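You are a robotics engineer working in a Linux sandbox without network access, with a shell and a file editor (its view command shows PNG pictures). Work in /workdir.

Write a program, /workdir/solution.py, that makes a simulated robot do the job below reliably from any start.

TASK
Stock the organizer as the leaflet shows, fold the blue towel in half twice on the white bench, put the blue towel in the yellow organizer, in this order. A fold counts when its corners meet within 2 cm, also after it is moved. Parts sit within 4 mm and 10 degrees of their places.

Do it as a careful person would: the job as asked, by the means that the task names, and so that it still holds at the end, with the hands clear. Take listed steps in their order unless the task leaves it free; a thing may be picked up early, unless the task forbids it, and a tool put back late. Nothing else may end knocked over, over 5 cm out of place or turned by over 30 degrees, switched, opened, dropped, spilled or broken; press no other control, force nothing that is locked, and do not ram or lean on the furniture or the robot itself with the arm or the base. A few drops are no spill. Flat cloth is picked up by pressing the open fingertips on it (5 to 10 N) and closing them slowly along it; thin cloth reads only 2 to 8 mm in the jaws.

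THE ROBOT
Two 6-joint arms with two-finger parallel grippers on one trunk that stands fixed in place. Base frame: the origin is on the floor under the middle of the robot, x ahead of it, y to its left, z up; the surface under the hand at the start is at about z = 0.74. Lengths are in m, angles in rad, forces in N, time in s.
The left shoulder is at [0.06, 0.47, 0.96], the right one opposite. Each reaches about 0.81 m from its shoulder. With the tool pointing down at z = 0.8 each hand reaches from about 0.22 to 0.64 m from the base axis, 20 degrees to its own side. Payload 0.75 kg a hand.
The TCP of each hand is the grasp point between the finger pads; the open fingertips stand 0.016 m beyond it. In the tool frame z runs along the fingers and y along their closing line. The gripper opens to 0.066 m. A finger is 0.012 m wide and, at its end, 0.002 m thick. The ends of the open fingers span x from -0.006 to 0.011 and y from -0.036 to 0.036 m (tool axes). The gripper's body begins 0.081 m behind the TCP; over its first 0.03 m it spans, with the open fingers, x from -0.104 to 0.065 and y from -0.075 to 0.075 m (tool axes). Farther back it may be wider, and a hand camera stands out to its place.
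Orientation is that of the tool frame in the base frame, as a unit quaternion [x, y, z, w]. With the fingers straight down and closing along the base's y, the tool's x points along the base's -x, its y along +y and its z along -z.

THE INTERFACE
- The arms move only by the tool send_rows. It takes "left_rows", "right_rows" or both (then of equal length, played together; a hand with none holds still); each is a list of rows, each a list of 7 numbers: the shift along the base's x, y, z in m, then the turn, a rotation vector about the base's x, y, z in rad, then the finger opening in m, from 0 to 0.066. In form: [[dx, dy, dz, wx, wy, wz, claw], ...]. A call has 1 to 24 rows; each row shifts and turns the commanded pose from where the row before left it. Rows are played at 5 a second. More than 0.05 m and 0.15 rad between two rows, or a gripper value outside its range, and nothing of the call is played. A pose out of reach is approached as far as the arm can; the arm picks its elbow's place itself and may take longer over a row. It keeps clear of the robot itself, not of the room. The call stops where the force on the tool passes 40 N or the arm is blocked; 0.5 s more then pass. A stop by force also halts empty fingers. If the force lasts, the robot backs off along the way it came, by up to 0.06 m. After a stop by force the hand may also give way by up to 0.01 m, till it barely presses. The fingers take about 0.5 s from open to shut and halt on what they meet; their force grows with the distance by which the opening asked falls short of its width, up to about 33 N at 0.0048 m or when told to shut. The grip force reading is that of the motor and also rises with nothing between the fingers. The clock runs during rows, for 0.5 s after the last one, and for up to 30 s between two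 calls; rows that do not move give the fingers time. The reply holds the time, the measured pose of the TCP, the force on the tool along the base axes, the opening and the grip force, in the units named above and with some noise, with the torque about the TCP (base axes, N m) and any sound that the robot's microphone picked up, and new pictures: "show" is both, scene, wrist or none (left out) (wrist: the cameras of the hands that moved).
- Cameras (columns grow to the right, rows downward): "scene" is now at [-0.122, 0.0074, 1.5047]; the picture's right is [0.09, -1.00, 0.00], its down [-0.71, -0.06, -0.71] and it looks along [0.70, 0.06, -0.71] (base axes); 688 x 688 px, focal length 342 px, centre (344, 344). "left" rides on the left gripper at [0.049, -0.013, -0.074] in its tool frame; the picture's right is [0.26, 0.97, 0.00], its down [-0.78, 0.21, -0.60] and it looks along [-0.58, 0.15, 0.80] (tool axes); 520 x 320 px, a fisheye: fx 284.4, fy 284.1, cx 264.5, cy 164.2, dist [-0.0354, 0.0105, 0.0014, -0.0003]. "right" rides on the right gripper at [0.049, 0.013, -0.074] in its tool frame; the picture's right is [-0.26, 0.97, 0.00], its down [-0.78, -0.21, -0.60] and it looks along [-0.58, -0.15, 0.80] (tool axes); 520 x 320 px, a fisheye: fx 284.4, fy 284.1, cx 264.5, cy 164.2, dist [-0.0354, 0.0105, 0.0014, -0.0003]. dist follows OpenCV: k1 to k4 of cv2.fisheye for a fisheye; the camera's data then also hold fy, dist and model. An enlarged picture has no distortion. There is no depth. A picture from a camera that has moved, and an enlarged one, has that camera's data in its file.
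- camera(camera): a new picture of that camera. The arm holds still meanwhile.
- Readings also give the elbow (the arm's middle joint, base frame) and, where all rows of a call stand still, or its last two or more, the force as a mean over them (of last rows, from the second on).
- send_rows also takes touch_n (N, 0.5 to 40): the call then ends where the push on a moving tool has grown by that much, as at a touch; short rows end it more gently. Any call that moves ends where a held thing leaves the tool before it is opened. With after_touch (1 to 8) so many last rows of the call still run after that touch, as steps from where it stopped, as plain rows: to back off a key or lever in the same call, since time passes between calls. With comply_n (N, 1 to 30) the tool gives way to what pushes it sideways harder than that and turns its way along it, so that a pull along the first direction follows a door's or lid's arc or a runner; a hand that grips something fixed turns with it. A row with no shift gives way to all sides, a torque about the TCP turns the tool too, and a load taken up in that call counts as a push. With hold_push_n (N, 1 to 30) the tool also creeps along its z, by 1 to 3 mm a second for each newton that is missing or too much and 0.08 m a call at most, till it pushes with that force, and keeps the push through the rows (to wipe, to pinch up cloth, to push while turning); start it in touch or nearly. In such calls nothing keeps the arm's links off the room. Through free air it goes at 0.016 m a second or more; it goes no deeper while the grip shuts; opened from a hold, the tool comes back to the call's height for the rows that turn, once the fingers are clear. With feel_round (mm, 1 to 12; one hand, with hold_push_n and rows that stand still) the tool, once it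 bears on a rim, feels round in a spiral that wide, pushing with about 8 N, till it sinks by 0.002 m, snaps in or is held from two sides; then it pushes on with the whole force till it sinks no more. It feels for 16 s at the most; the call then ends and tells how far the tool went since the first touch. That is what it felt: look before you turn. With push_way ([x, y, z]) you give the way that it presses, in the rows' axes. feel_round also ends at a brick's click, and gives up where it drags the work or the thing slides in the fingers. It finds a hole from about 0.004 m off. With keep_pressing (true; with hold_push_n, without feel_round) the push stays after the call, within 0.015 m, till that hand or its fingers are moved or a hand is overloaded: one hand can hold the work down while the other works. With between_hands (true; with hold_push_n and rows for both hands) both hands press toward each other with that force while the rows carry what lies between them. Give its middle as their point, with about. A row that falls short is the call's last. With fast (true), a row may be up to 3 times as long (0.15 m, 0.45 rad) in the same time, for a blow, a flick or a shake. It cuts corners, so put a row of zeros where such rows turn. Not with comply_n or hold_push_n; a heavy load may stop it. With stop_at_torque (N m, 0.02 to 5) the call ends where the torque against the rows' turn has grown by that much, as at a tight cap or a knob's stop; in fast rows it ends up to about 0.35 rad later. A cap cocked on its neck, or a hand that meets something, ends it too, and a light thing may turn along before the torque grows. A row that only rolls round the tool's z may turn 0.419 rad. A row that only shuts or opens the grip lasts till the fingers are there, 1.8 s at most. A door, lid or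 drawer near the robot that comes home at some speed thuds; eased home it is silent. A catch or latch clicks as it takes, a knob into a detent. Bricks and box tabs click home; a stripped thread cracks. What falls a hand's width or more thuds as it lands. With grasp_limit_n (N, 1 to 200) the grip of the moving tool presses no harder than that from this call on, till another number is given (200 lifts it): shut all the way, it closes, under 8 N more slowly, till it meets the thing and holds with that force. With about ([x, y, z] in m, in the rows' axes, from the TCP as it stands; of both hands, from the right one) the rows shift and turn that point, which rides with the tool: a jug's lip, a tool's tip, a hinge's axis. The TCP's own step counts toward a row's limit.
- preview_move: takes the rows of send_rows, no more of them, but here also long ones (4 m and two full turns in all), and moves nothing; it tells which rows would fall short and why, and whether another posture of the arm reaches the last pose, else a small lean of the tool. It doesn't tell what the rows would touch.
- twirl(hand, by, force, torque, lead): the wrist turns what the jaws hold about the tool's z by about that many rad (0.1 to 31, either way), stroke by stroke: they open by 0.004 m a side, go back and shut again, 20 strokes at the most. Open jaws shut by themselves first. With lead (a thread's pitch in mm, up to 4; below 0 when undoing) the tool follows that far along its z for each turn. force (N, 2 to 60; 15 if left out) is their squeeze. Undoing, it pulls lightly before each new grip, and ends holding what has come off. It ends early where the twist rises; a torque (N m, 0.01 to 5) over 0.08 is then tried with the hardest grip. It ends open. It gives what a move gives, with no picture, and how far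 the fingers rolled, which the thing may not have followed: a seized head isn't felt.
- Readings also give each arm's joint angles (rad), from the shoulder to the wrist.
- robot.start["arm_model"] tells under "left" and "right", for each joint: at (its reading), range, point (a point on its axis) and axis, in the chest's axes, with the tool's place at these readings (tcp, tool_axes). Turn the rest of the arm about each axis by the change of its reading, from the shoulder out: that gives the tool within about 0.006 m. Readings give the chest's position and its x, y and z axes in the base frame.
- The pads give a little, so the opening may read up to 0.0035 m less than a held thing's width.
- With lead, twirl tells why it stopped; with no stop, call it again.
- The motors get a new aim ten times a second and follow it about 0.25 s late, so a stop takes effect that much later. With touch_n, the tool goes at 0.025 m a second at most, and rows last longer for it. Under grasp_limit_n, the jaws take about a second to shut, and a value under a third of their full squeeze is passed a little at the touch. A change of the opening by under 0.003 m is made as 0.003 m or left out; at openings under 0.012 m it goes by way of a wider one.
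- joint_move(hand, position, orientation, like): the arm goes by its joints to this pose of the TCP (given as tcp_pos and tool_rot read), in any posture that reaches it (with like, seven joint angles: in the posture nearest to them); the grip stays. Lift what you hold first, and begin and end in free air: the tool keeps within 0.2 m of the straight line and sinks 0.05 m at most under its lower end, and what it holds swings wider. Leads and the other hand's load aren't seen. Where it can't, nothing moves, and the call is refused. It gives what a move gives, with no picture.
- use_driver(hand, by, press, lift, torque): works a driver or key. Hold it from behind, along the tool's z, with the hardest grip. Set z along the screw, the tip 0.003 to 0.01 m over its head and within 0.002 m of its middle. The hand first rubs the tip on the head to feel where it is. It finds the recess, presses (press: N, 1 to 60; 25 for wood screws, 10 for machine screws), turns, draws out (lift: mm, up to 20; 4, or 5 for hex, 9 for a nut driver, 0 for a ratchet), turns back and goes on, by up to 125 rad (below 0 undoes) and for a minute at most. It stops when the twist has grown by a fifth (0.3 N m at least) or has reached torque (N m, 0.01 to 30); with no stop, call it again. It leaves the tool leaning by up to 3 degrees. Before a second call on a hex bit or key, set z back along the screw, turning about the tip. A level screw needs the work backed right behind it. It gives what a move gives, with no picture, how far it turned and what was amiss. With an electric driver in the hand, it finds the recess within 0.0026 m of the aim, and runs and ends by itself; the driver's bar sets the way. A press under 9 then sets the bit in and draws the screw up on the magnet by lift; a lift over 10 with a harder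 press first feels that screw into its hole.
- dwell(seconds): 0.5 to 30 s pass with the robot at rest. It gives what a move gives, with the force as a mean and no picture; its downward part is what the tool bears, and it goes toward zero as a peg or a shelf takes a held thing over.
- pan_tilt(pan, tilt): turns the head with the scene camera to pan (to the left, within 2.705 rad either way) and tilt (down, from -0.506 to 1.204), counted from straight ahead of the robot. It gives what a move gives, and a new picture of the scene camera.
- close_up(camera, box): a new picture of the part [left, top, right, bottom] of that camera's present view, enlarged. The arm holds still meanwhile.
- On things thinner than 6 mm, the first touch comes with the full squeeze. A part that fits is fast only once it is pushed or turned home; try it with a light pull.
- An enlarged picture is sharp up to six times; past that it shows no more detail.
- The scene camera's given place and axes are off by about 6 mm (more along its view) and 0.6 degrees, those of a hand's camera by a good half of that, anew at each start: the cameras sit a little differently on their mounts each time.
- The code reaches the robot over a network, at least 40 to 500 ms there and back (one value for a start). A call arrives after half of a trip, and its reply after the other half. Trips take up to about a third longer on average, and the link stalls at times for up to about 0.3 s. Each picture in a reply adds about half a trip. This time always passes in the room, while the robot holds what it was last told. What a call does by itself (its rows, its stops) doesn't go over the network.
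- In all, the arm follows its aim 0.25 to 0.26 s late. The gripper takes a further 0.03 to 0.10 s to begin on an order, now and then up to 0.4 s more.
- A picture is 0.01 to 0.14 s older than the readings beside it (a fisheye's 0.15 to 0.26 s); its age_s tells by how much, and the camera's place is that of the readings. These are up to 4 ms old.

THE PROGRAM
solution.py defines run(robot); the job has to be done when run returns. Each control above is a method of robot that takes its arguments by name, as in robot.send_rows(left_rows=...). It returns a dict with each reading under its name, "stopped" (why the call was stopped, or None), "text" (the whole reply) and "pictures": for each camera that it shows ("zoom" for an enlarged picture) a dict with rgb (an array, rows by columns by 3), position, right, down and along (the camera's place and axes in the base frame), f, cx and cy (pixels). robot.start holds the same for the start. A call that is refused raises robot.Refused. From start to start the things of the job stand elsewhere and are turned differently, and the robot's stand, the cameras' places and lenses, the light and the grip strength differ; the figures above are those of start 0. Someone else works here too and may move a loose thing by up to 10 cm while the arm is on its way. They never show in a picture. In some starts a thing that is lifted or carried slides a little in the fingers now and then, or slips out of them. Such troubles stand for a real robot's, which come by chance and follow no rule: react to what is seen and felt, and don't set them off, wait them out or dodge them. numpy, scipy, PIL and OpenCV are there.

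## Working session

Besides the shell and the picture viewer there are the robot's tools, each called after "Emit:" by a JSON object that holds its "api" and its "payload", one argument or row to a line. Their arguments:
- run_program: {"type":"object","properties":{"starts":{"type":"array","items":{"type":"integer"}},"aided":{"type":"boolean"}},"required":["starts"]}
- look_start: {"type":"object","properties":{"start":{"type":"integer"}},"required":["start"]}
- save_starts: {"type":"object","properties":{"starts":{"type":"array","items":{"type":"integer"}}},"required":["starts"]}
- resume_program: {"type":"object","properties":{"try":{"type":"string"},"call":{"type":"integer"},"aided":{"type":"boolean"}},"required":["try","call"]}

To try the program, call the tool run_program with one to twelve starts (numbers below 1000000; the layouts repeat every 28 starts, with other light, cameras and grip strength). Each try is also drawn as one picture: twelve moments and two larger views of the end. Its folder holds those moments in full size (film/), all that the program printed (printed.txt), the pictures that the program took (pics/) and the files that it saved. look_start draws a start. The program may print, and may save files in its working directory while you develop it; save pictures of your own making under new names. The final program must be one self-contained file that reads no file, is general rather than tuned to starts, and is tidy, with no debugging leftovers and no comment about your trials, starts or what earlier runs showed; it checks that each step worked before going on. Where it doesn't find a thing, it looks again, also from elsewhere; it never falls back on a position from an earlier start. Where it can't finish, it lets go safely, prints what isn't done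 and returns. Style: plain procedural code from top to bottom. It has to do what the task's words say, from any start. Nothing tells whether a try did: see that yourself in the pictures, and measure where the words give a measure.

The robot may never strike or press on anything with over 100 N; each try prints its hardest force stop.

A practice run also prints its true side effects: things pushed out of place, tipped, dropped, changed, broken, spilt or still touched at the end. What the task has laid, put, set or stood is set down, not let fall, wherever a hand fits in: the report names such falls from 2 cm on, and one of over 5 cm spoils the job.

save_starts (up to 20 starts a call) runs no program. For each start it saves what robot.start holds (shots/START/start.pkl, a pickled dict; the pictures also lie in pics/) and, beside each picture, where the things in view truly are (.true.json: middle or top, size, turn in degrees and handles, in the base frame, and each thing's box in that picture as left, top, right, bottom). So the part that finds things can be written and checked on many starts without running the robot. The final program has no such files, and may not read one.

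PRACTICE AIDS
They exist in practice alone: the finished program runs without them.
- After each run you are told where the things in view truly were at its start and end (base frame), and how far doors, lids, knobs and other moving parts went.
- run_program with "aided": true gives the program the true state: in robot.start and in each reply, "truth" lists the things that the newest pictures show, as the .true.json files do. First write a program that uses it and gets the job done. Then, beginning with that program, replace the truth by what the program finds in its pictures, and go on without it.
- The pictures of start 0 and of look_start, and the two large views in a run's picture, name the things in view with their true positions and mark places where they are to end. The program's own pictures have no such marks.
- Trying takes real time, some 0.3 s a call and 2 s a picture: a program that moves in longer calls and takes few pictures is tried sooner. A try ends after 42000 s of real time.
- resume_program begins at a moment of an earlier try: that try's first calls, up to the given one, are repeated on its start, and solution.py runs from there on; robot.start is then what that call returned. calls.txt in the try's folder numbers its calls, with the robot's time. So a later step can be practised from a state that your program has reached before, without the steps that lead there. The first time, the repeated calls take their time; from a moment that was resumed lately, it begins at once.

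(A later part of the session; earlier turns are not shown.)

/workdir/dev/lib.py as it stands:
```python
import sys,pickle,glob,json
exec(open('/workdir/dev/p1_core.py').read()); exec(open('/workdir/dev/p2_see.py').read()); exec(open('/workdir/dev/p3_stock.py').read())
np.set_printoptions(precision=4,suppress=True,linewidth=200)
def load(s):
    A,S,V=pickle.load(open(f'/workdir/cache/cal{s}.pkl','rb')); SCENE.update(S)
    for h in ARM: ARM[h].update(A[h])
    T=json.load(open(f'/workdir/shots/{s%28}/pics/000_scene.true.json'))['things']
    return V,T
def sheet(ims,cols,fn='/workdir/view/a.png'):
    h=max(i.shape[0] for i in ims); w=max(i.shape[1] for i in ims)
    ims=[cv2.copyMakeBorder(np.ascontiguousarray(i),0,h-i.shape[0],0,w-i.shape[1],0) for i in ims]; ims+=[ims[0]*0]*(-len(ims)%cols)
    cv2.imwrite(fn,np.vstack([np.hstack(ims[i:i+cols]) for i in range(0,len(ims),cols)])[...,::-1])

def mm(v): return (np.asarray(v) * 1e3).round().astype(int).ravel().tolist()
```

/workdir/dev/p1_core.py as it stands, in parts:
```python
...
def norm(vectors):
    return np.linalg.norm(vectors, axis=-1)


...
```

```bash
cd /workdir; sed -n '/^481 MOVE/,/^591 MOVE/p' runs/116_start11/log.txt | cut -c1-220; sed -n '/^692/,$p' runs/116_start11/log.txt | cut -c1-220; echo; sed -n '/^166 MOVE/,/^189 MOVE/p;/^311/,/^426/p;/^640/,$p' runs/116_start20/log.txt | cut -c1-200 | head -120
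```

```text
481 MOVE 3 in black nipple right cost 0.5 (0.15, 0.018) seated 
481     look pose [0, 0, 0] 0.00 seen 1.00
486   look 1.66 [-0.9, -1.0]
498     shut w 0.0255 [1.1, 0.0, -1.5]
498     look pose [38, -31, 0] 0.25 seen 1.22
501   STOP row 5 (right hand): the held thing left the tool; the commanded pose is [0.0, 0.2, 0.0] [0.4, -0.3, 0.1]
504 SEARCH
508    check 1.5 in brass nipple 1.00
508    check 2 in brass nipple 1.00
508    check 2.5 in brass nipple 1.00
508    check 3 in brass nipple 1.00
508    check 3.5 in brass nipple 1.00
508    check 4 in brass nipple 1.00
508    check 1.5 in black nipple 1.00
508    check 2 in black nipple 1.00
508    check 2.5 in black nipple 1.00
508    check 3.5 in black nipple 0.52
508    check 4 in black nipple 0.83
591 TRUTH se:3/0 se:3/0 se:4/0 se:3/0 se:3/0 se:4/0 se:5/0 se:3/0 se:3/0 lo:53/90 lo:7/0 lo:7/0
591 MOVE 3.5 in black nipple right cost 3.3 (0.55, 0.018) standing [ 0.582 -0.318  0.74 ]
692       sink [-3.2, 0.5, -8.7] [4.7] [-5.4 -8.1  0. ]
692        True 0
694       end [-1.9, 0.4, -15.2] [2.1 1.1 1.7]
702    check 1.5 in brass nipple 1.00
702    check 2 in brass nipple 1.00
702    check 2.5 in brass nipple 1.00
702    check 3 in brass nipple 1.00
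702    check 3.5 in brass nipple 1.00
702    check 4 in brass nipple 1.00
702    check 1.5 in black nipple 1.00
702    check 2 in black nipple 1.00
702    check 2.5 in black nipple 1.00
702    check 3.5 in black nipple 1.00
702    check 4 in black nipple 1.00
702 SEARCH
702    check 1.5 in brass nipple 1.00
702    check 2 in brass nipple 1.00
702    check 2.5 in brass nipple 1.00
702    check 3 in brass nipple 1.00
702    check 3.5 in brass nipple 1.00
702    check 4 in brass nipple 1.00
702    check 1.5 in black nipple 1.00
702    check 2 in black nipple 1.00
702    check 2.5 in black nipple 1.00
702    check 3.5 in black nipple 1.00
702    check 4 in black nipple 1.00
727 GIVEUP time limit
727 TRUTH se:3/0 se:3/0 se:4/0 se:3/0 se:3/0 se:4/0 se:5/0 se:3/0 se:3/0 lo:53/90 se:6/0 se:4/0

166 MOVE 2.5 in brass nipple right cost 0.1 (0.15, 0.018) seated 
166     look pose [0, 0, 0] 0.00 seen 1.00
171   look 1.71 [0.1, -0.7]
176     shut w 0.0198 [-0.5, -0.6, -0.1]
180 DROP
184 SEARCH
189    check 1.5 in brass nipple 1.00
189    check 2 in brass nipple 1.00
189    check 3 in brass nipple 0.85
189    check 3.5 in brass nipple 0.82
189    check 4 in brass nipple 0.83
189    check 1.5 in black nipple 0.88
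189    check 2 in black nipple 0.88
189    check 2.5 in black nipple 0.88
189    check 3 in black nipple 0.87
189    check 3.5 in black nipple 0.84
189    check 4 in black nipple 0.88
189 TRUTH se:6/0 se:6/0 lo:196/90 lo:3/0 lo:3/0 lo:3/0 lo:3/0 lo:2/0 lo:3/0 lo:3/0 lo:2/0 lo:2/0
189 MOVE 3 in brass nipple right cost 0.1 (0.15, 0.018) seated 
311 NOPLAN 2.5 in brass nipple
311 SEARCH
318    check 1.5 in brass nipple 1.00
318    check 2 in brass nipple 1.00
318    check 3 in brass nipple 1.00
318    check 3.5 in brass nipple 1.00
318    check 4 in brass nipple 1.00
318    check 1.5 in black nipple 0.88
318    check 2 in black nipple 0.84
318    check 2.5 in black nipple 0.88
318    check 3 in black nipple 0.88
318    check 3.5 in black nipple 0.84
318    check 4 in black nipple 0.88
318 TRUTH se:3/0 se:3/0 lo:13/90 se:3/0 se:4/0 se:4/0 lo:3/0 lo:2/0 lo:3/0 lo:3/0 lo:2/0 lo:2/0
318 NOPLAN 2.5 in brass nipple
318 SEARCH
318    check 1.5 in brass nipple 1.00
318    check 2 in brass nipple 1.00
318    check 3 in brass nipple 1.00
318    check 3.5 in brass nipple 1.00
318    check 4 in brass nipple 1.00
318    check 1.5 in black nipple 0.88
318    check 2 in black nipple 0.84
318    check 2.5 in black nipple 0.88
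318    check 3 in black nipple 0.88
318    check 3.5 in black nipple 0.84
318    check 4 in black nipple 0.88
318 TRUTH se:3/0 se:3/0 lo:13/90 se:3/0 se:4/0 se:4/0 lo:3/0 lo:2/0 lo:3/0 lo:3/0 lo:2/0 lo:2/0
318 NOPLAN 2.5 in brass nipple
318 SEARCH
318    check 1.5 in brass nipple 1.00
318    check 2 in brass nipple 1.00
318    check 3 in brass nipple 1.00
318    check 3.5 in brass nipple 1.00
318    check 4 in brass nipple 1.00
318    check 1.5 in black nipple 0.87
318    check 2 in black nipple 0.84
318    check 2.5 in black nipple 0.88
318    check 3 in black nipple 0.88
318    check 3.5 in black nipple 0.84
318    check 4 in black nipple 0.89
318 TRUTH se:3/0 se:3/0 lo:13/90 se:3/0 se:4/0 se:4/0 lo:3/0 lo:2/0 lo:3/0 lo:3/0 lo:2/0 lo:2/0
318 NOPLAN 2.5 in brass nipple
318 SEARCH
318    check 1.5 in brass nipple 1.00
318    check 2 in brass nipple 1.00
318    check 3 in brass nipple 0.99
318    check 3.5 in brass nipple 1.00
318    check 4 in brass nipple 1.00
318    check 1.5 in black nipple 0.87
318    check 2 in black nipple 0.84
318    check 2.5 in black nipple 0.88
318    check 3 in black nipple 0.88
318    check 3.5 in black nipple 0.84
318    check 4 in black nipple 0.88
318 TRUTH se:3/0 se:3/0 lo:203/90 se:3/0 se:4/0 se:4/0 lo:3/0 lo:2/0 lo:3/0 lo:3/0 lo:2/0 lo:2/0
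318 NOPLAN 2.5 in brass nipple
318 SEARCH
318    check 1.5 in brass nipple 1.00
318    check 2 in brass nipple 1.00
318    check 3 in brass nipple 1.00
318    check 3.5 in brass nipple 1.00
318    check 4 in brass nipple 1.00
318    check 1.5 in black nipple 0.88
318    check 2 in black nipple 0.84
318    check 2.5 in black nipple 0.88
318    check 3 in black nipple 0.88
318    check 3.5 in black nipple 0.84
318    check 4 in black nipple 0.88
318 TRUTH se:3/0 se:3/0 lo:123/90 se:3/0 se:4/0 se:4/0 lo:3/0 lo:2/0 lo:3/0 lo:3/0 lo:2/0 lo:2/0
318 NOPLAN 2.5 in brass nipple
318 SEARCH
318    check 1.5 in brass nipple 1.00
318    check 2 in brass nipple 1.00
318    check 3 in brass nipple 1.00
318    check 3.5 in brass nipple 1.00
318    check 4 in brass nipple 1.00
318    check 1.5 in black nipple 0.87
318    check 2 in black nipple 0.84
318    check 2.5 in black nipple 0.88
318    check 3 in black nipple 0.88
318    check 3.5 in black nipple 0.84
318    check 4 in black nipple 0.89
426 TRUTH se:3/0 se:3/0 lo:123/90 se:3/0 se:4/0 se:4/0 lo:3/0 lo:2/0 lo:3/0 lo:3/0 lo:2/0 lo:2/0
640       sink [-0.3, -0.3, -8.6] [4.0] [-1.7 -1.7  3.4]
640        True 0
642       end [0.3, 0.6, -18.7] [2.1 2.1 4.5]
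649    check 1.5 in brass nipple 1.00
649    check 2 in brass nipple 1.00
649    check 3 in brass nipple 0.99
649    check 3.5 in brass nipple 1.00
649    check 4 in brass nipple 1.00
649    check 1.5 in black nipple 1.00
649    check 2 in black nipple 1.00
649    check 2.5 in black nipple 1.00
649    check 3 in black nipple 1.00
649    check 3.5 in black nipple 1.00
649    check 4 in black nipple 1.00
649 SEARCH
649    check 1.5 in brass nipple 1.00
649    check 2 in brass nipple 1.00
```

View /workdir/runs/116_start10/film.png

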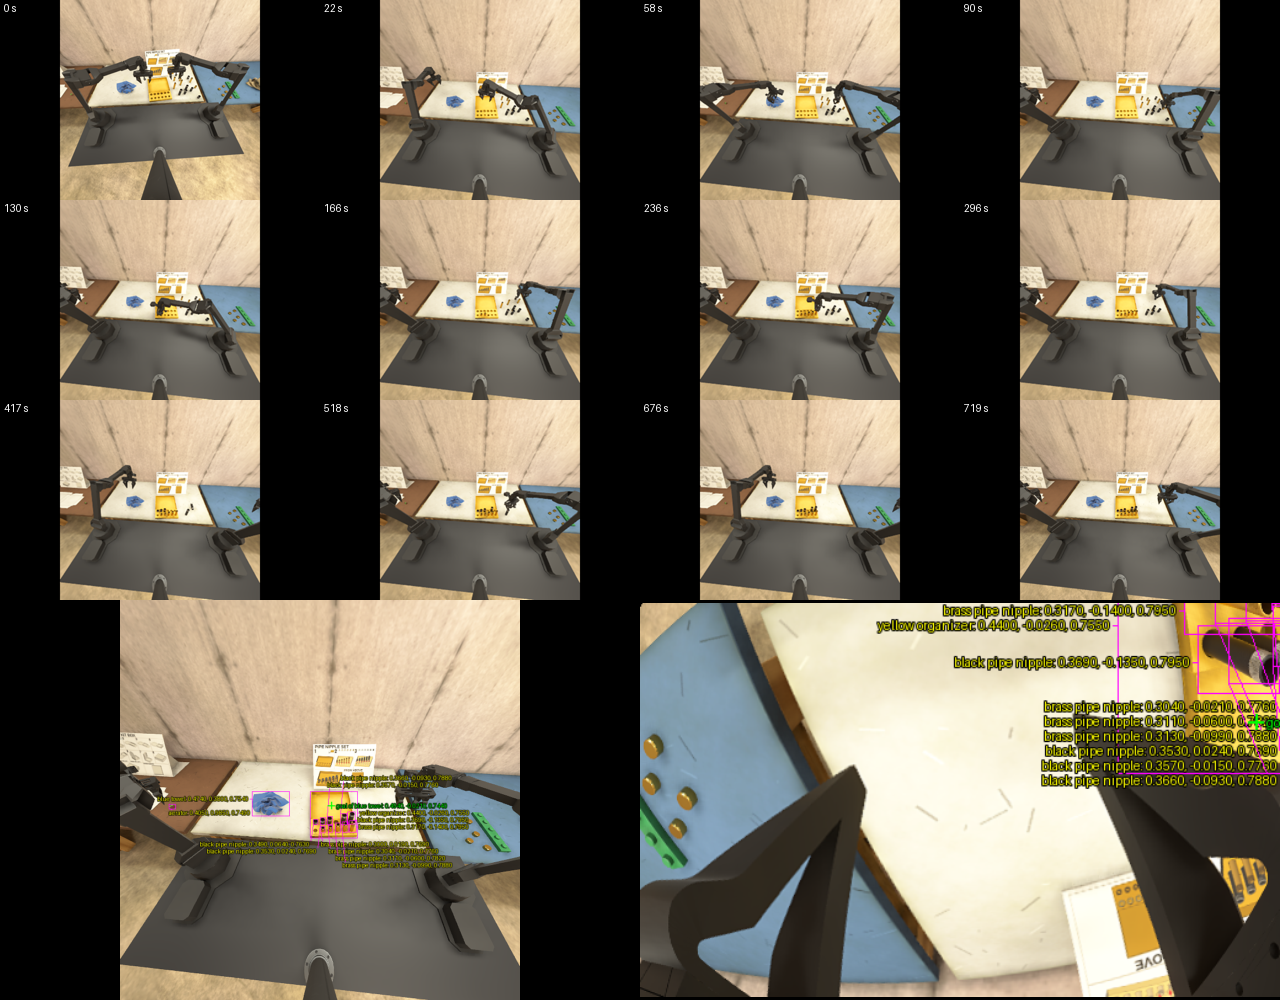

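```bash
cd /workdir; cat runs/116_start10/printed.txt | tail -5 | cut -c1-300; grep TRUTH runs/116_start10/log.txt; cat dev/v32.py; echo ----; cat dev/v34.py; echo ---; cat dev/sv.py; ls runs/116_start11/*.pkl | grep -v "/k"
```

```text
73 TRUTH lo:7/0 lo:7/0 lo:6/0 lo:7/0 lo:6/0 lo:6/0 lo:7/0 lo:8/0 lo:6/0 lo:5/0 lo:6/0 lo:6/0
444 TRUTH se:712/90 se:1/0 se:1/0 se:4/0 se:4/0 se:3/0 se:2/0 se:2/0 se:2/0 lo:773/90 lo:7/90 lo:6/0
621 TRUTH se:712/90 se:2/0 se:2/0 se:5/0 se:4/0 se:4/0 se:2/0 se:2/0 se:3/0 lo:773/90 se:5/0 se:3/0
702 TRUTH se:712/90 se:2/0 se:2/0 se:5/0 se:4/0 se:4/0 se:2/0 se:2/0 se:3/0 lo:773/90 se:5/0 se:3/0
719 TRUTH se:712/90 se:2/0 se:2/0 se:5/0 se:4/0 se:4/0 se:2/0 se:2/0 se:3/0 lo:773/90 se:5/0 se:3/0
exec(open('/workdir/dev/sv.py').read())
import time
for fn in sys.argv[1:]:
    try: K=sload(fn)
    except Exception as e: print(fn,'ERR',e); continue
    lost=[k for k,n in enumerate(NIPPLES) if n['state']=='lost']
    print(fn,len(K['V']),[(NIPPLES[k]['name'],[(mm(t['centre']),round(t['tilt'])) for t in K['T'][k]],len(NIPPLES[k]['not_at'])) for k in lost])
----
exec(open('/workdir/dev/sv.py').read())
import time
for fn in sys.argv[1:]:
    K=sload(fn); lost=[k for k,n in enumerate(NIPPLES) if n['state']=='lost']
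    V=[without(bench_only(v),NIPPLES) for v in K['V']]
    known=[np.vstack([on_organizer((HALF_ORGANIZER+0.004)*[[1,1],[-1,-1],[1,-1],[-1,1]],z) for z in (BENCH,WALL)]),np.vstack([MAP[TOP['towel']]+[0,y,z] for y,z in ((0.012,0),(-0.012,0),(0,0.03))])]
    for k in lost:
        n=NIPPLES[k]; n['not_at']=[]; T=K['T'][k][0]; print(fn,n['name'],'true',mm(T['centre']),round(T['tilt']))
        for name,W in (('bare',[blanked(v,known) for v in V]),('all',V)):
            for lying in (0,1):
                t0=time.time(); row,s=best_place(W,n,lying); P=resting(n,row[None])
                e=[climb(lambda rows:nipple_edges(v,n,*resting(n,rows)),row,[0.001,0.001,0.03][:len(row)],2)[1] for v in W]
                print('   ',name,lying,mm(row),'%.2f'%s,np.round(e,2),'%.1fs'%(time.time()-t0),'<-- TRUE' if norm(row[:2]-T['centre'][:2])<0.02 else '')
---
exec(open('/workdir/dev/kv.py').read().split("if __name__")[0])
for f in ('p4_slide','p5_towel'): exec(open(f'/workdir/dev/{f}.py').read())
log=print; mm=lambda v,d=0:np.round(np.array(v)*1e3).astype(int).ravel().tolist()
def state(r):
    A,S,N,O,L,T,W=pickle.load(open(f'/workdir/runs/{r}/state.pkl','rb'))
    for h in ARM: ARM[h].update(A[h])
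    SCENE.update(S); LEAFLET.update(L); TOP.update(T); WHITE.update(W)
def sload(fn):
    state(fn.split('/')[0]); K=pickle.load(open('/workdir/runs/'+fn,'rb')); WHITE.update(K['white']); ORGANIZER['pose']=K['org']; TOP.update(K['top'])
    for n,m in zip(NIPPLES,K['nipples']): n.update(m)
    K['V']=[read_view(v,'scene' if v['rgb'].shape[1]!=520 else ('right' if v['pos'][1]<0 else 'left'),~v['seen']) for v in K['views']]
    K['T']=[[t for t in K['truth'] if t['name'].startswith(n['kind']) and abs(t['size'][2]-n['length'])<0.003] for n in NIPPLES]
    return K
def show(K,size=640,more=()):
    ims=[]
    for v in K['V']:
        k=size/max(v['rgb'].shape[:2]); im=cv2.resize(v['rgb'],None,fx=k,fy=k,interpolation=cv2.INTER_AREA)
        for n in NIPPLES:
            if n['state']!='lost': draw_nipple(im,v,n,n['middle'],n['axis'],(255,0,0),k)
        for n,T in zip(NIPPLES,K['T']):
            if T and (n['state']=='lost' or norm(np.array(T[0]['centre'])-n['middle'])>0.015):
                u=(project(v,np.array(T[0]['centre']))*k).astype(int); cv2.circle(im,tuple(map(int,u)),14,(0,200,0),1)
        ims.append(im)
    return ims
runs/116_start11/b033.pkl
runs/116_start11/b043.pkl
runs/116_start11/s033.pkl
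runs/116_start11/s043.pkl
runs/116_start11/state.pkl
```

```bash
cd /workdir; sed -n '/^73 MOVE/,/^132/p' runs/116_start10/log.txt | cut -c1-220; cat dev/x_dev.py | sed -n '1,65p'; ls runs/116_start10/*.pkl | grep -v "/k0"
```

```text
73 MOVE 1.5 in brass nipple right cost 1.3 (0, 0.009) seated 
73     look pose [0, 0, 0] 0.00 seen 1.00
85   look 1.75 [-1.0, 1.3]
91     shut w 0.0197 [-1.1, -0.7, -1.7]
91     look pose [0, 0, 0] 0.00 seen 2.53
98     over [0.0, 0.6, 1.0] dfoot [-28.4, -0.1, 3.3]
104       aimed [-56.4, 0.7, -9.6] [ -7.6 -16.2   4.4]
104        True 0
106       end [-25.6, -53.0, -16.3] [3.  3.7 4.3]
108 MOVE 2 in brass nipple right cost 0.0 (0, 0.018) seated 
108     look pose [0, 0, 0] 0.00 seen 1.00
114   look 1.78 [-0.2, 0.6]
118     shut w 0.0197 [-0.9, -0.2, 0.3]
118     look pose [0, 0, 0] 0.00 seen 1.83
124     over [-0.8, -0.4, 1.1] dfoot [-1.3, 0.9, 1.2]
129       aimed [2.0, -0.3, 4.2] [-1.4 -2.9  0.2]
130       sink [1.3, 0.2, 2.9] [4.3] [2.7 6.4 3.3]
131       sink [-1.0, 0.4, -3.4] [3.6] [-0.5  1.9  3.1]
132       sink [-1.9, 0.5, -6.8] [3.7] [ -9.3 -16.8   0.9]

import pickle, os, time, json
LOG=[]; TRUTH={}
_note=note
def note(reply):
    if reply.get('truth'):
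        for t in reply['truth']:
            if 'nipple' not in t['name'] and 'centre' in t: TRUTH[t['name']]=t
        TRUTH['all']=reply['truth']
    if 'time' in reply: TRUTH['time']=reply['time']
    return _note(reply)
def log(*a):
    with open('log.txt','a') as f: print('%.0f'%TRUTH.get('time',0),*a,file=f)
np.set_printoptions(precision=4,suppress=True,linewidth=200)
def start_no(): return int(os.getcwd().split('start')[-1].split('_')[0])
def cached_calibrate(robot):
    note(robot.start); fn='/workdir/cache/cal%d.pkl'%start_no()
    if os.path.exists(fn):
        follow(robot, {hand: line(hand, tcp(hand), parked(hand), 0.045) for hand in ARM})
        pic = note(robot.pan_tilt(pan=0.08, tilt=0.85))['pictures']['scene']
        A,S,V=pickle.load(open(fn,'rb')); SCENE.update(S); SCENE['picture']=pic
        for h in ARM: ARM[h]['error']=A[h]['error']; ARM[h]['fingers']=A[h]['fingers']
        return V
    t0=time.time(); V=calibrate(robot); log('cal',time.time()-t0,[len(V[h]) for h in V],SCENE['error'],[ARM[h]['error'] for h in ARM])
    pickle.dump((ARM,SCENE,V),open(fn,'wb')); pickle.dump(TRUTH,open(fn.replace('cal','truth'),'wb'))
    follow(robot, {hand: line(hand, tcp(hand), (tcp(hand)[0]+[0,0,0.1],tool(0)), 0.045) for hand in ARM})
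    follow(robot, {hand: line(hand, tcp(hand), parked(hand), 0.045) for hand in ARM})
    return V
def corners(): return np.array(TRUTH['blue towel']['own_corners'])

_send=send
def send(robot,commands,grips,**o):
    t0=TRUTH.get('time',0); r=_send(robot,commands,grips,**o); n=len(next(iter(commands.values())))
    if n<5 and r['time']-t0>5.5 and not o.get('hold_push_n') and not o.get('touch_n'): log('  SLOW %.1f'%(r['time']-t0),r['text'][:260].replace('\n',' | '))
    if r['stopped']: log('  STOP',r['stopped'][11:82],r['left_wrist_force'],r['right_wrist_force'])
    return r
SHOT=[0]
def truth_box():
    o=TRUTH['yellow organizer']; a=np.radians(o['yaw']+90)
    return {'middle':np.array(o['centre'][:2]),'yaw':a}
KEPT=[0]
def keep(tag,hand,view,nipple,held=None):
    cam={k:v for k,v in view.items() if k not in('colour','classes')}
    pickle.dump(dict(tag=tag,hand=hand,cam=cam,mount=ARM[hand]['camera']|{'rgb':None},pose=tcp(hand),width=ARM[hand]['width'],k=NIPPLES.index(nipple) if False else [n is nipple for n in NIPPLES].index(True),held=held,nipples=[dict(n) for n in NIPPLES],org=ORGANIZER['pose'],white=dict(WHITE),truth=TRUTH.get('all')),open('k%03d_%s.pkl'%(KEPT[0],tag),'wb')); KEPT[0]+=1
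def log_truth():
    out=[]
    for n in NIPPLES:
        T=[t for t in TRUTH.get('all',[]) if t['name'].startswith(n['kind']) and abs(t['size'][2]-n['length'])<0.003]
        out.append(n['state'][:2]+(':%d/%d'%(1e3*norm(np.array(T[0]['centre'])-n['middle']),T[0]['tilt']) if T and n['middle'] is not None else ''))
    log('TRUTH',*out)
def begin(robot):
    V = cached_calibrate(robot)
    for h in ARM: ARM[h]['camera'] = mounted(hand_view(robot, h), tcp(h))
    WHITE.update(scene=white_of(SCENE['bench']), left=white_of(V['left']), right=white_of(V['right']))
    find_bench([read_view(c, 'scene') for c in SCENE['bench']])
    H = cv2.dilate(ARM['right']['fingers'].astype(np.uint8), np.ones((5, 5)))
    return [read_view(c, 'right', H) for c in V['right']]
def keep_views(views,tag='s'):
    pickle.dump(dict(views=[{k:v for k,v in w.items() if k not in('colour','classes')}|{'seen':w['colour'][...,3]>0.5} for w in views],nipples=[dict(n) for n in NIPPLES],org=ORGANIZER['pose'],white=dict(WHITE),top=dict(TOP),truth=TRUTH.get('all')),open(tag+'%03d.pkl'%KEPT[0],'wb'))
def experiment(robot): pass
LIMIT=[1e9]
_follow=follow
def follow(robot,paths,grip=None,**o):
    if TRUTH.get('time',0)>LIMIT[0]: LIMIT[0]=1e9; raise GiveUp('time limit')
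    return _follow(robot,paths,grip,**o)
runs/116_start10/b032.pkl
runs/116_start10/b041.pkl
runs/116_start10/s032.pkl
runs/116_start10/s041.pkl
runs/116_start10/state.pkl
```

```bash
cd /workdir; cat dev/kv.py | head -40; python3 dev/kv.py 116_start10 0 1 2
```

```text
# kv.py RUN_start idx... : overlay the believed nipple and holes on kept views
exec(open('/workdir/dev/lib.py').read())
def kload(fn):
    K=pickle.load(open(fn,'rb')); WHITE.update(K['white']); ORGANIZER['pose']=K['org']
    for n,m in zip(NIPPLES,K['nipples']): n.update(m)
    K['view']=read_view(K['cam'],K['hand'],covered(mounted(K['cam'],K['pose']),finger_hulls(K['width']),2)) if K['cam']['rgb'].shape[0]<600 else read_view(K['cam'],'scene'); K['n']=NIPPLES[K['k']]; return K
def poly(im,cam,P,col,k,closed=True): cv2.polylines(im,[(((project(cam,P)+.5)*k-.5)*16).astype(np.int32)],closed,col,1,cv2.LINE_AA,4)
def draw_nipple(im,cam,n,mid,ax,col,k):
    F=nipple_axes(cam['pos'],mid,ax)[0]; h=n['length']/2; R=n['radius']
    for r in (ring(h,R,range(0,360,10)),ring(h,n['bore'],range(0,360,10)),ring(-h,R,range(0,360,10))): poly(im,cam,mid+np.array(r)@F,col,k)
    for a in (-84,84): poly(im,cam,mid+np.array([ring(z,R,[a])[0] for z in np.linspace(-h,h,8)])@F,col,k,False)
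def picture(K,k=1.5,held=None,org=None):
    cam=K['view']; im=cv2.resize((255*(cam['rgb']/255.)**0.7).astype(np.uint8),None,fx=k,fy=k,interpolation=cv2.INTER_CUBIC); n=K['n']; p,A=K['pose']; held=K['held'] if held is None else held
    for m in NIPPLES: poly(im,cam,on_organizer(m['place']+m['hole']*heading(np.linspace(0,6.283,40)).T,BLOCK,org),(0,0,255),k)
    if held is not None: draw_nipple(im,cam,n,p+A@held[0],A@held[1],(0,255,0),k)
    elif n['middle'] is not None: draw_nipple(im,cam,n,n['middle'],n['axis'],(255,0,0),k)
    return im
if __name__=='__main__' and sys.argv[0].endswith('kv.py'):
    ims=[]
    for i in sys.argv[2:]:
        fn=glob.glob(f'/workdir/runs/{sys.argv[1]}/k{int(i):03d}_*')[0]; im=picture(kload(fn)); cv2.putText(im,fn.split('/')[-1],(5,20),0,.7,(255,0,0),2); ims.append(im)
    sheet(ims,2)
```

View /workdir/view/a.png

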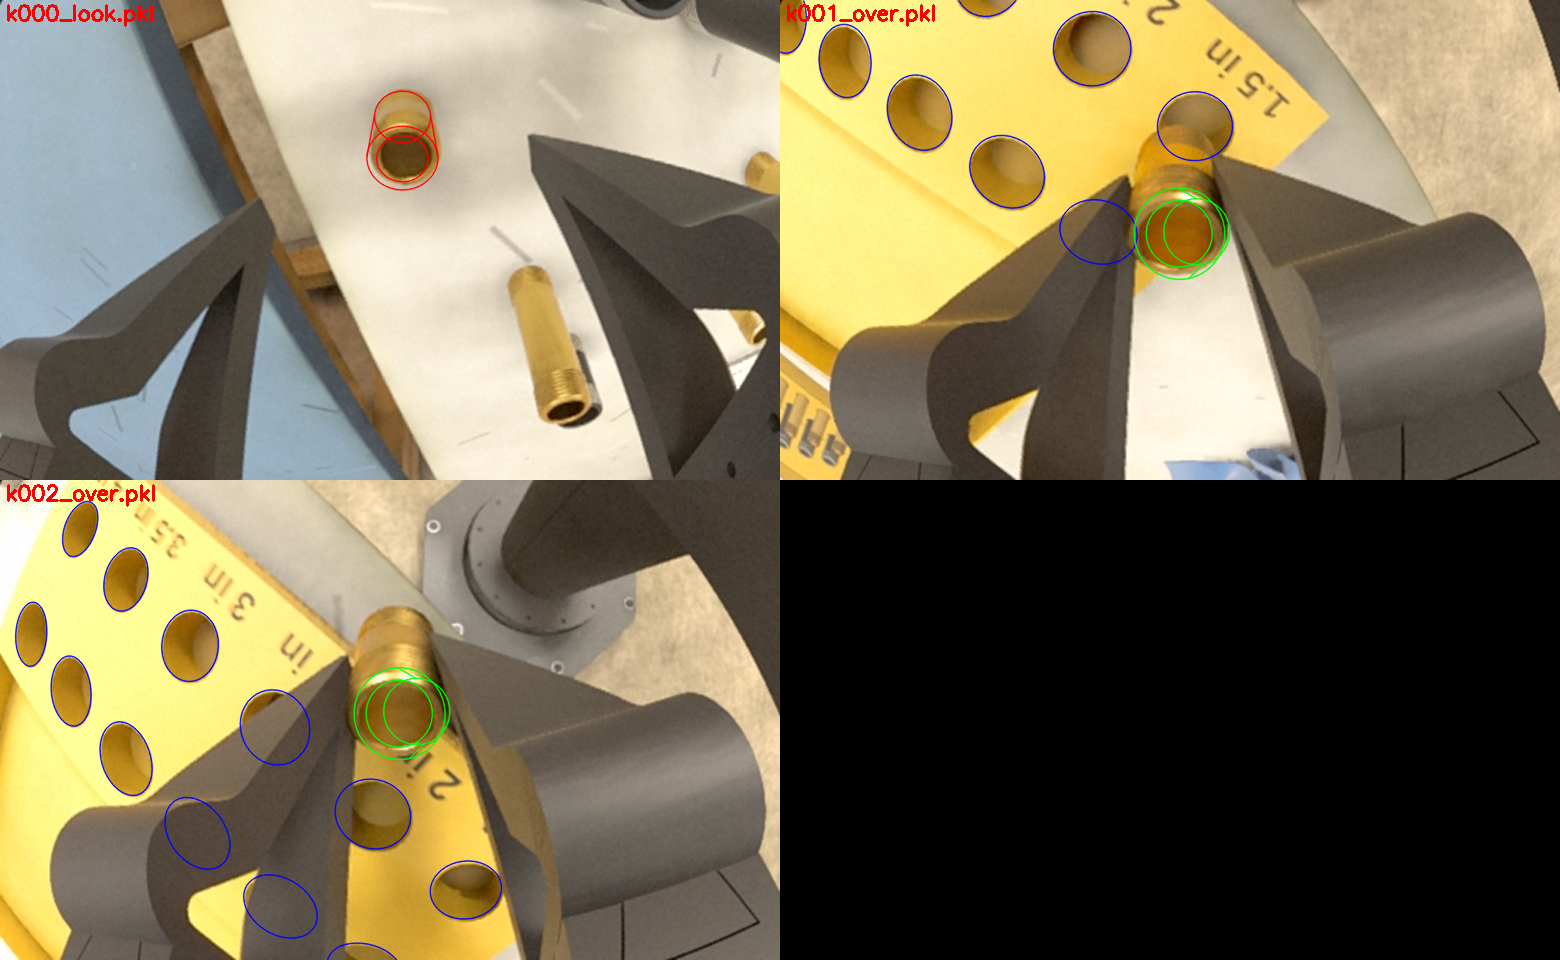

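```bash
cd /workdir; cat dev/p2_see.py | sed -n '1,215p'
```

```text
# ---------------------------------------------------------------- the things on the bench

FLOOR, BLOCK, WALL = 0.744, 0.764, 0.77      # heights of the organizer
HALF_ORGANIZER = np.array([0.165, 0.128])    # its x runs from the labels to the tray
THREAD = 0.0129                              # the length of a nipple's threaded ends
KINDS = {'brass': {'radius': 0.0106, 'bore': 0.0077, 'row': -0.130, 'hole': 0.01165},
         'black': {'radius': 0.0132, 'bore': 0.0103, 'row': -0.077, 'hole': 0.0143}}

# As the leaflet has it: brass in the front row, then black in the back row, each from 1.5 in at the left to 4 in.
NIPPLES = [dict(KINDS[kind], kind=kind, name=f'{1.5 + size / 2:g} in {kind} nipple', length=0.0254 * (1.5 + size / 2),
                place=np.array([KINDS[kind]['row'], 0.1 - 0.04 * size]), state='lost', middle=None, axis=UP,
                failed=[], not_at=[], moves=0)
           for kind in KINDS for size in range(6)]
HOLES = np.array([nipple['place'] for nipple in NIPPLES])
ORGANIZER, LEAFLET, TOP, WHITE = {}, {}, {}, {}


def on_organizer(local, z, pose=None):
    """Points given in the organizer's axes, for one pose (x, y, yaw) of it or many."""
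    x, y, yaw = np.moveaxis(np.asarray(ORGANIZER['pose'] if pose is None else pose), -1, 0).reshape(
        (3,) + np.shape(pose)[:-1] + (1,) * (np.ndim(local) - 1))
    a, b = np.moveaxis(np.asarray(local), -1, 0)
    return np.stack(np.broadcast_arrays(x + a * np.cos(yaw) - b * np.sin(yaw), y + a * np.sin(yaw) + b * np.cos(yaw), z), -1)


def in_organizer(points):
    return (points[..., :2] - ORGANIZER['pose'][:2]) @ rot_z(ORGANIZER['pose'][2])[:2, :2]


def organizer_gap(points):
    outside = np.abs(in_organizer(points)) - HALF_ORGANIZER
    return norm(np.maximum(outside, 0)) + np.minimum(outside.max(-1), 0)


def organizer_corners(poses=None):
    return on_organizer(HALF_ORGANIZER * [[1, 1], [-1, -1], [1, -1], [-1, 1]], BENCH, poses)[..., :2]


def at_leaflet(points):
    """How far points lie behind the leaflet's lower edge, and how far to the side of its middle."""
    behind, aside = np.moveaxis((points[..., :2] - LEAFLET['pose'][:2]) @ rot_z(LEAFLET['pose'][2])[:2, :2], -1, 0)
    return behind, np.abs(aside)


def leaflet_gap(points):
    behind, aside = at_leaflet(points)
    return np.maximum(-behind, aside - 0.21)


def ground(points):
    """The height of what a thing would rest on at these points."""
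    return np.where(organizer_gap(points) > 0, BENCH, np.where(in_organizer(points)[..., 0] < -0.055, BLOCK, FLOOR))


def seat_of(nipple):
    return on_organizer(nipple['place'], FLOOR + nipple['length'] / 2)


# ---------------------------------------------------------------- reading pictures

def ramp(values, zero, one):
    return np.clip((values - zero) / (one - zero), 0, 1)


def white_of(cameras):
    colours = np.vstack([camera['rgb'][::4, ::4].reshape(-1, 3) for camera in cameras]) + 1.0
    colours = colours[np.ptp(colours, axis=1) < 0.3 * colours.max(1)]
    return np.median(colours[colours.mean(1) > 0.5 * np.percentile(colours.mean(1), 90)], 0).astype(np.float32)


def read_view(camera, source, hidden=None):
    """Adds the picture's colours relative to the bench's, and how pale, yellow, dark and grey each pixel is."""
    colour = cv2.GaussianBlur(camera['rgb'].astype(np.float32), (0, 0), 0.8) / WHITE[source]
    light = colour.mean(2)
    warmth = (colour[..., 0] - colour[..., 2]) / (colour[..., 0] + colour[..., 2] + 0.1)
    yellow = ramp(warmth, 0.14, 0.3)
    dark = ramp(light, 0.38 - 0.03 * yellow, 0.28 - 0.06 * yellow)
    pale = ramp(light, 0.55, 0.68) * (1 - yellow) * ramp(warmth, -0.15, -0.08)
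    classes = np.dstack([pale, yellow * (1 - dark), dark, np.maximum(1 - pale - dark - yellow * (1 - dark), 0)])
    seen = np.ones_like(light) if hidden is None else 1 - hidden.astype(np.float32)
    return dict(camera, colour=np.dstack([colour, seen]), classes=classes * seen[..., None])


# Cross sections of a finger: z, its least and most x, and its least and most y counted from the pad.
FINGER = np.array([(0.016, -0.004, 0.008, 0.0, 0.003), (-0.034, -0.024, 0.022, 0.006, 0.02), (-0.081, -0.026, 0.026, 0.008, 0.028)])


def finger_points(opening, side):
    return np.array([(x, side * (opening / 2 + y), z) for z in np.linspace(0.016, -0.081, 17)
                     for x0, x1, y0, y1 in [[np.interp(-z, -FINGER[:, 0], FINGER[:, k]) for k in range(1, 5)]]
                     for x in np.linspace(x0, x1, 4) for y in (y0, y1)])


def finger_hulls(opening):
    return [points[points[:, 2] > -0.05] for points in (finger_points(opening, side) for side in (-1, 1))]


def hand_look(robot, hand):
    return read_view(hand_view(robot, hand), hand, covered(ARM[hand]['camera'], finger_hulls(ARM[hand]['width']), 2))


def blanked(view, clouds):
    seen = 1 - covered(view, clouds)[..., None]
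    return dict(view, colour=view['colour'] * seen, classes=view['classes'] * seen)


def bench_only(view):
    """The view with the leaflet and what lies beyond the bench faded out, and the organizer's bright faces counting as pale."""
    places = on_level(view['pos'], rays(view, np.stack(np.meshgrid(*map(np.arange, view['rgb'].shape[1::-1])), -1)))
    behind, aside = at_leaflet(places)
    beyond = (bench_margin(places) < -0.003) | ((behind > 0) & (aside < 0.215 + 0.6 * behind))
    bright = view['classes'][..., 1] * ramp(view['colour'][..., 0], 0.8, 0.95) * (organizer_gap(places) < 0.03)
    classes = view['classes'] + bright[..., None] * np.float32([1, -1, 0, 0])
    return dict(view, classes=np.where(beyond[..., None], view['colour'][..., 3:] * np.float32([0.2, 0, 0, 0]), classes))


def scene_look(robot, middle, half):
    return read_view(scene_zoom(robot, at(middle, BENCH + 0.02), half), 'scene')


def climb(score, start, steps, rounds=4):
    """Goes uphill on a function that scores many parameter rows at once, with ever shorter steps."""
    moves = np.array(np.meshgrid(*[[0, -1, 1]] * len(start))).reshape(len(start), -1).T
    best, steps = np.array(start, float), np.array(steps, float)
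    for _ in range(rounds):
        for _ in range(8):
            scores = score(best + moves * steps)
            best = best + moves[np.argmax(scores)] * steps
            if np.argmax(scores) == 0:
                break
        steps = steps / 2
    return best, scores.max()


def edge_strength(view, points, outward):
    """The change in colour across contours, and whether both of their sides are in sight."""
    inside, outside = (sample(view, points + way * outward, view['colour']) for way in (-1, 1))
    return (outside - inside)[..., :3], np.minimum(inside[..., 3], outside[..., 3]) > 0.99


# ---------------------------------------------------------------- finding the bench, the organizer and the leaflet

def find_bench(views):
    """Finds the near, left and right edges of the bench's top, each as a point and the way inward from it."""
    grid = level_grid((0.55, 0.1), 0.9, 0.004)[115:-170]
    pale = np.max([sample(view, grid, view['classes'])[..., 0] for view in views], axis=0) > 0.5
    _, labels, stats, _ = cv2.connectedComponentsWithStats(cv2.morphologyEx(pale.astype(np.uint8), cv2.MORPH_OPEN, np.ones((5, 5))))
    points = grid[np.isin(labels, 1 + np.flatnonzero(stats[1:, 4] > 2000)), :2]
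    yaw = min(np.radians(np.arange(-10, 10.1, 0.25)),
              key=lambda yaw: np.mean(points @ heading(yaw)) - np.percentile(points @ heading(yaw), 0.3))
    TOP['inward'] = np.array([heading(yaw), heading(yaw + np.pi / 2), heading(yaw - np.pi / 2)])
    TOP['edges'] = np.percentile(points @ TOP['inward'].T, 0.1, axis=0)


def bench_margin(points):
    return (points[..., :2] @ TOP['inward'].T - TOP['edges']).min(-1)


def organizer_pattern(local):
    holes = np.min([norm(local - nipple['place']) - nipple['hole'] for nipple in NIPPLES], axis=0)
    outside = (np.abs(local) - HALF_ORGANIZER).max(-1)
    return np.select([holes < 0, outside < 0, outside < 0.024], [-3.0, 1.0, -1.5], 0.0).astype(np.float32)


def organizer_likeness(view, points):
    classes, colour = sample(view, points, view['classes']), sample(view, points, view['colour'])
    return classes[..., 1] * (2 * ramp(colour[..., 0], 0.75, 0.95) - 1) - classes[..., 0]


def fit_holes(view, pose, turn):
    """Lays the holes' rims on their edges in a picture. Returns the organizer's pose and the rims' contrast."""
    ways = heading(np.linspace(0, 2 * np.pi, 24, endpoint=False)).T
    rims = np.vstack([nipple['place'] + nipple['hole'] * ways for nipple in NIPPLES])
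    outward = on_organizer(0.0008 * np.tile(ways, (len(NIPPLES), 1)), 0, (0, 0, pose[2]))

    def poses(rows):
        yaw = pose[2] + rows[:, 2]
        return np.column_stack([pose[:2] + rows[:, :2] + 0.1 * (heading(yaw).T - heading(pose[2])), yaw])

    def score(rows):
        change, seen = edge_strength(view, on_organizer(rims, BLOCK, poses(rows)), outward)
        return (np.clip(change[..., 0], -0.2, 0.7) * seen).sum(1) / max(seen[0].sum(), 24)

    best, contrast = max((climb(score, [x, y, 0], [0.0015, 0.0015, turn], 5) for x in (-0.002, 0.002) for y in (-0.002, 0.002)),
                         key=lambda fit: fit[1])
    return poses(best[None])[0], contrast


def fit_block(views, nipple):
    """Measures the holes' rims from close by. Returns the mouth of the nipple's hole and the organizer's pose, or None."""
    pose, contrast = fit_holes(views[0], ORGANIZER['pose'], 0)
    if contrast < 0.05 or norm(pose - ORGANIZER['pose']) > 0.015:
        return None
    ways = heading(np.linspace(0, 2 * np.pi, 32, endpoint=False)).T
    mouth, empty = on_organizer(nipple['place'], BLOCK, pose), [other for other in NIPPLES if other['state'] != 'seated']
    rims = on_organizer(np.vstack([other['place'] + other['hole'] * ways for other in empty] * len(views)), BLOCK, pose) - mouth
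    outward = on_organizer(np.tile(ways, (len(empty) * len(views), 1)), 0, (0, 0, pose[2]))
    eyes = np.repeat([view['pos'] for view in views], len(rims) // len(views), axis=0)
    usual, across = np.array([0.003, 0.003, 0.002, 0.008, 0.008, 0.01]), np.arange(-0.003, 0.00301, 0.0001)

    def placed(x):
        return mouth + x[:3] + rims @ rot(x[3:]).T

    x = np.zeros(6)
    for _ in range(3):
        strips = np.split(placed(x)[:, None] + across[:, None] * outward[:, None], len(views))
        colour = np.vstack([sample(view, strip, view['colour']) for view, strip in zip(views, strips)])
        rise = colour[:, 8:, 0] - colour[:, :-8, 0]
        clear = (colour[..., 3].min(1) > 0.99) & (rise.max(1) > 0.05)
        if clear.sum() < (40 if len(views) == 1 else 20):
            return None
        weights = np.maximum(rise - 0.6 * rise.max(1, keepdims=True), 1e-9)
        edges = placed(x) + (weights @ across[4:-4] / weights.sum(1))[:, None] * outward
```

```bash
cd /workdir; grep -h "dfoot" runs/11[3-6]_start*/log.txt | sed 's/.*dfoot //' | python3 -c "
import sys,numpy as np
d=np.array([eval(l) for l in sys.stdin]); n=np.linalg.norm(d,axis=1); print(len(d),np.percentile(n,[50,90,97,99]))"; grep "dfoot" runs/11[3-6]_start*/log.txt | python3 -c "
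import sys,numpy as np
for l in sys.stdin:
    if np.linalg.norm(eval(l.split('dfoot')[1]))>6: print(l.strip())"
```

```text
176 [1.31529464 2.42890433 4.07549899 9.19627376]
runs/116_start10/log.txt:98     over [0.0, 0.6, 1.0] dfoot [-28.4, -0.1, 3.3]
runs/116_start21/log.txt:83     over [-0.2, 0.6, 2.1] dfoot [-19.8, 0.8, -1.7]
```

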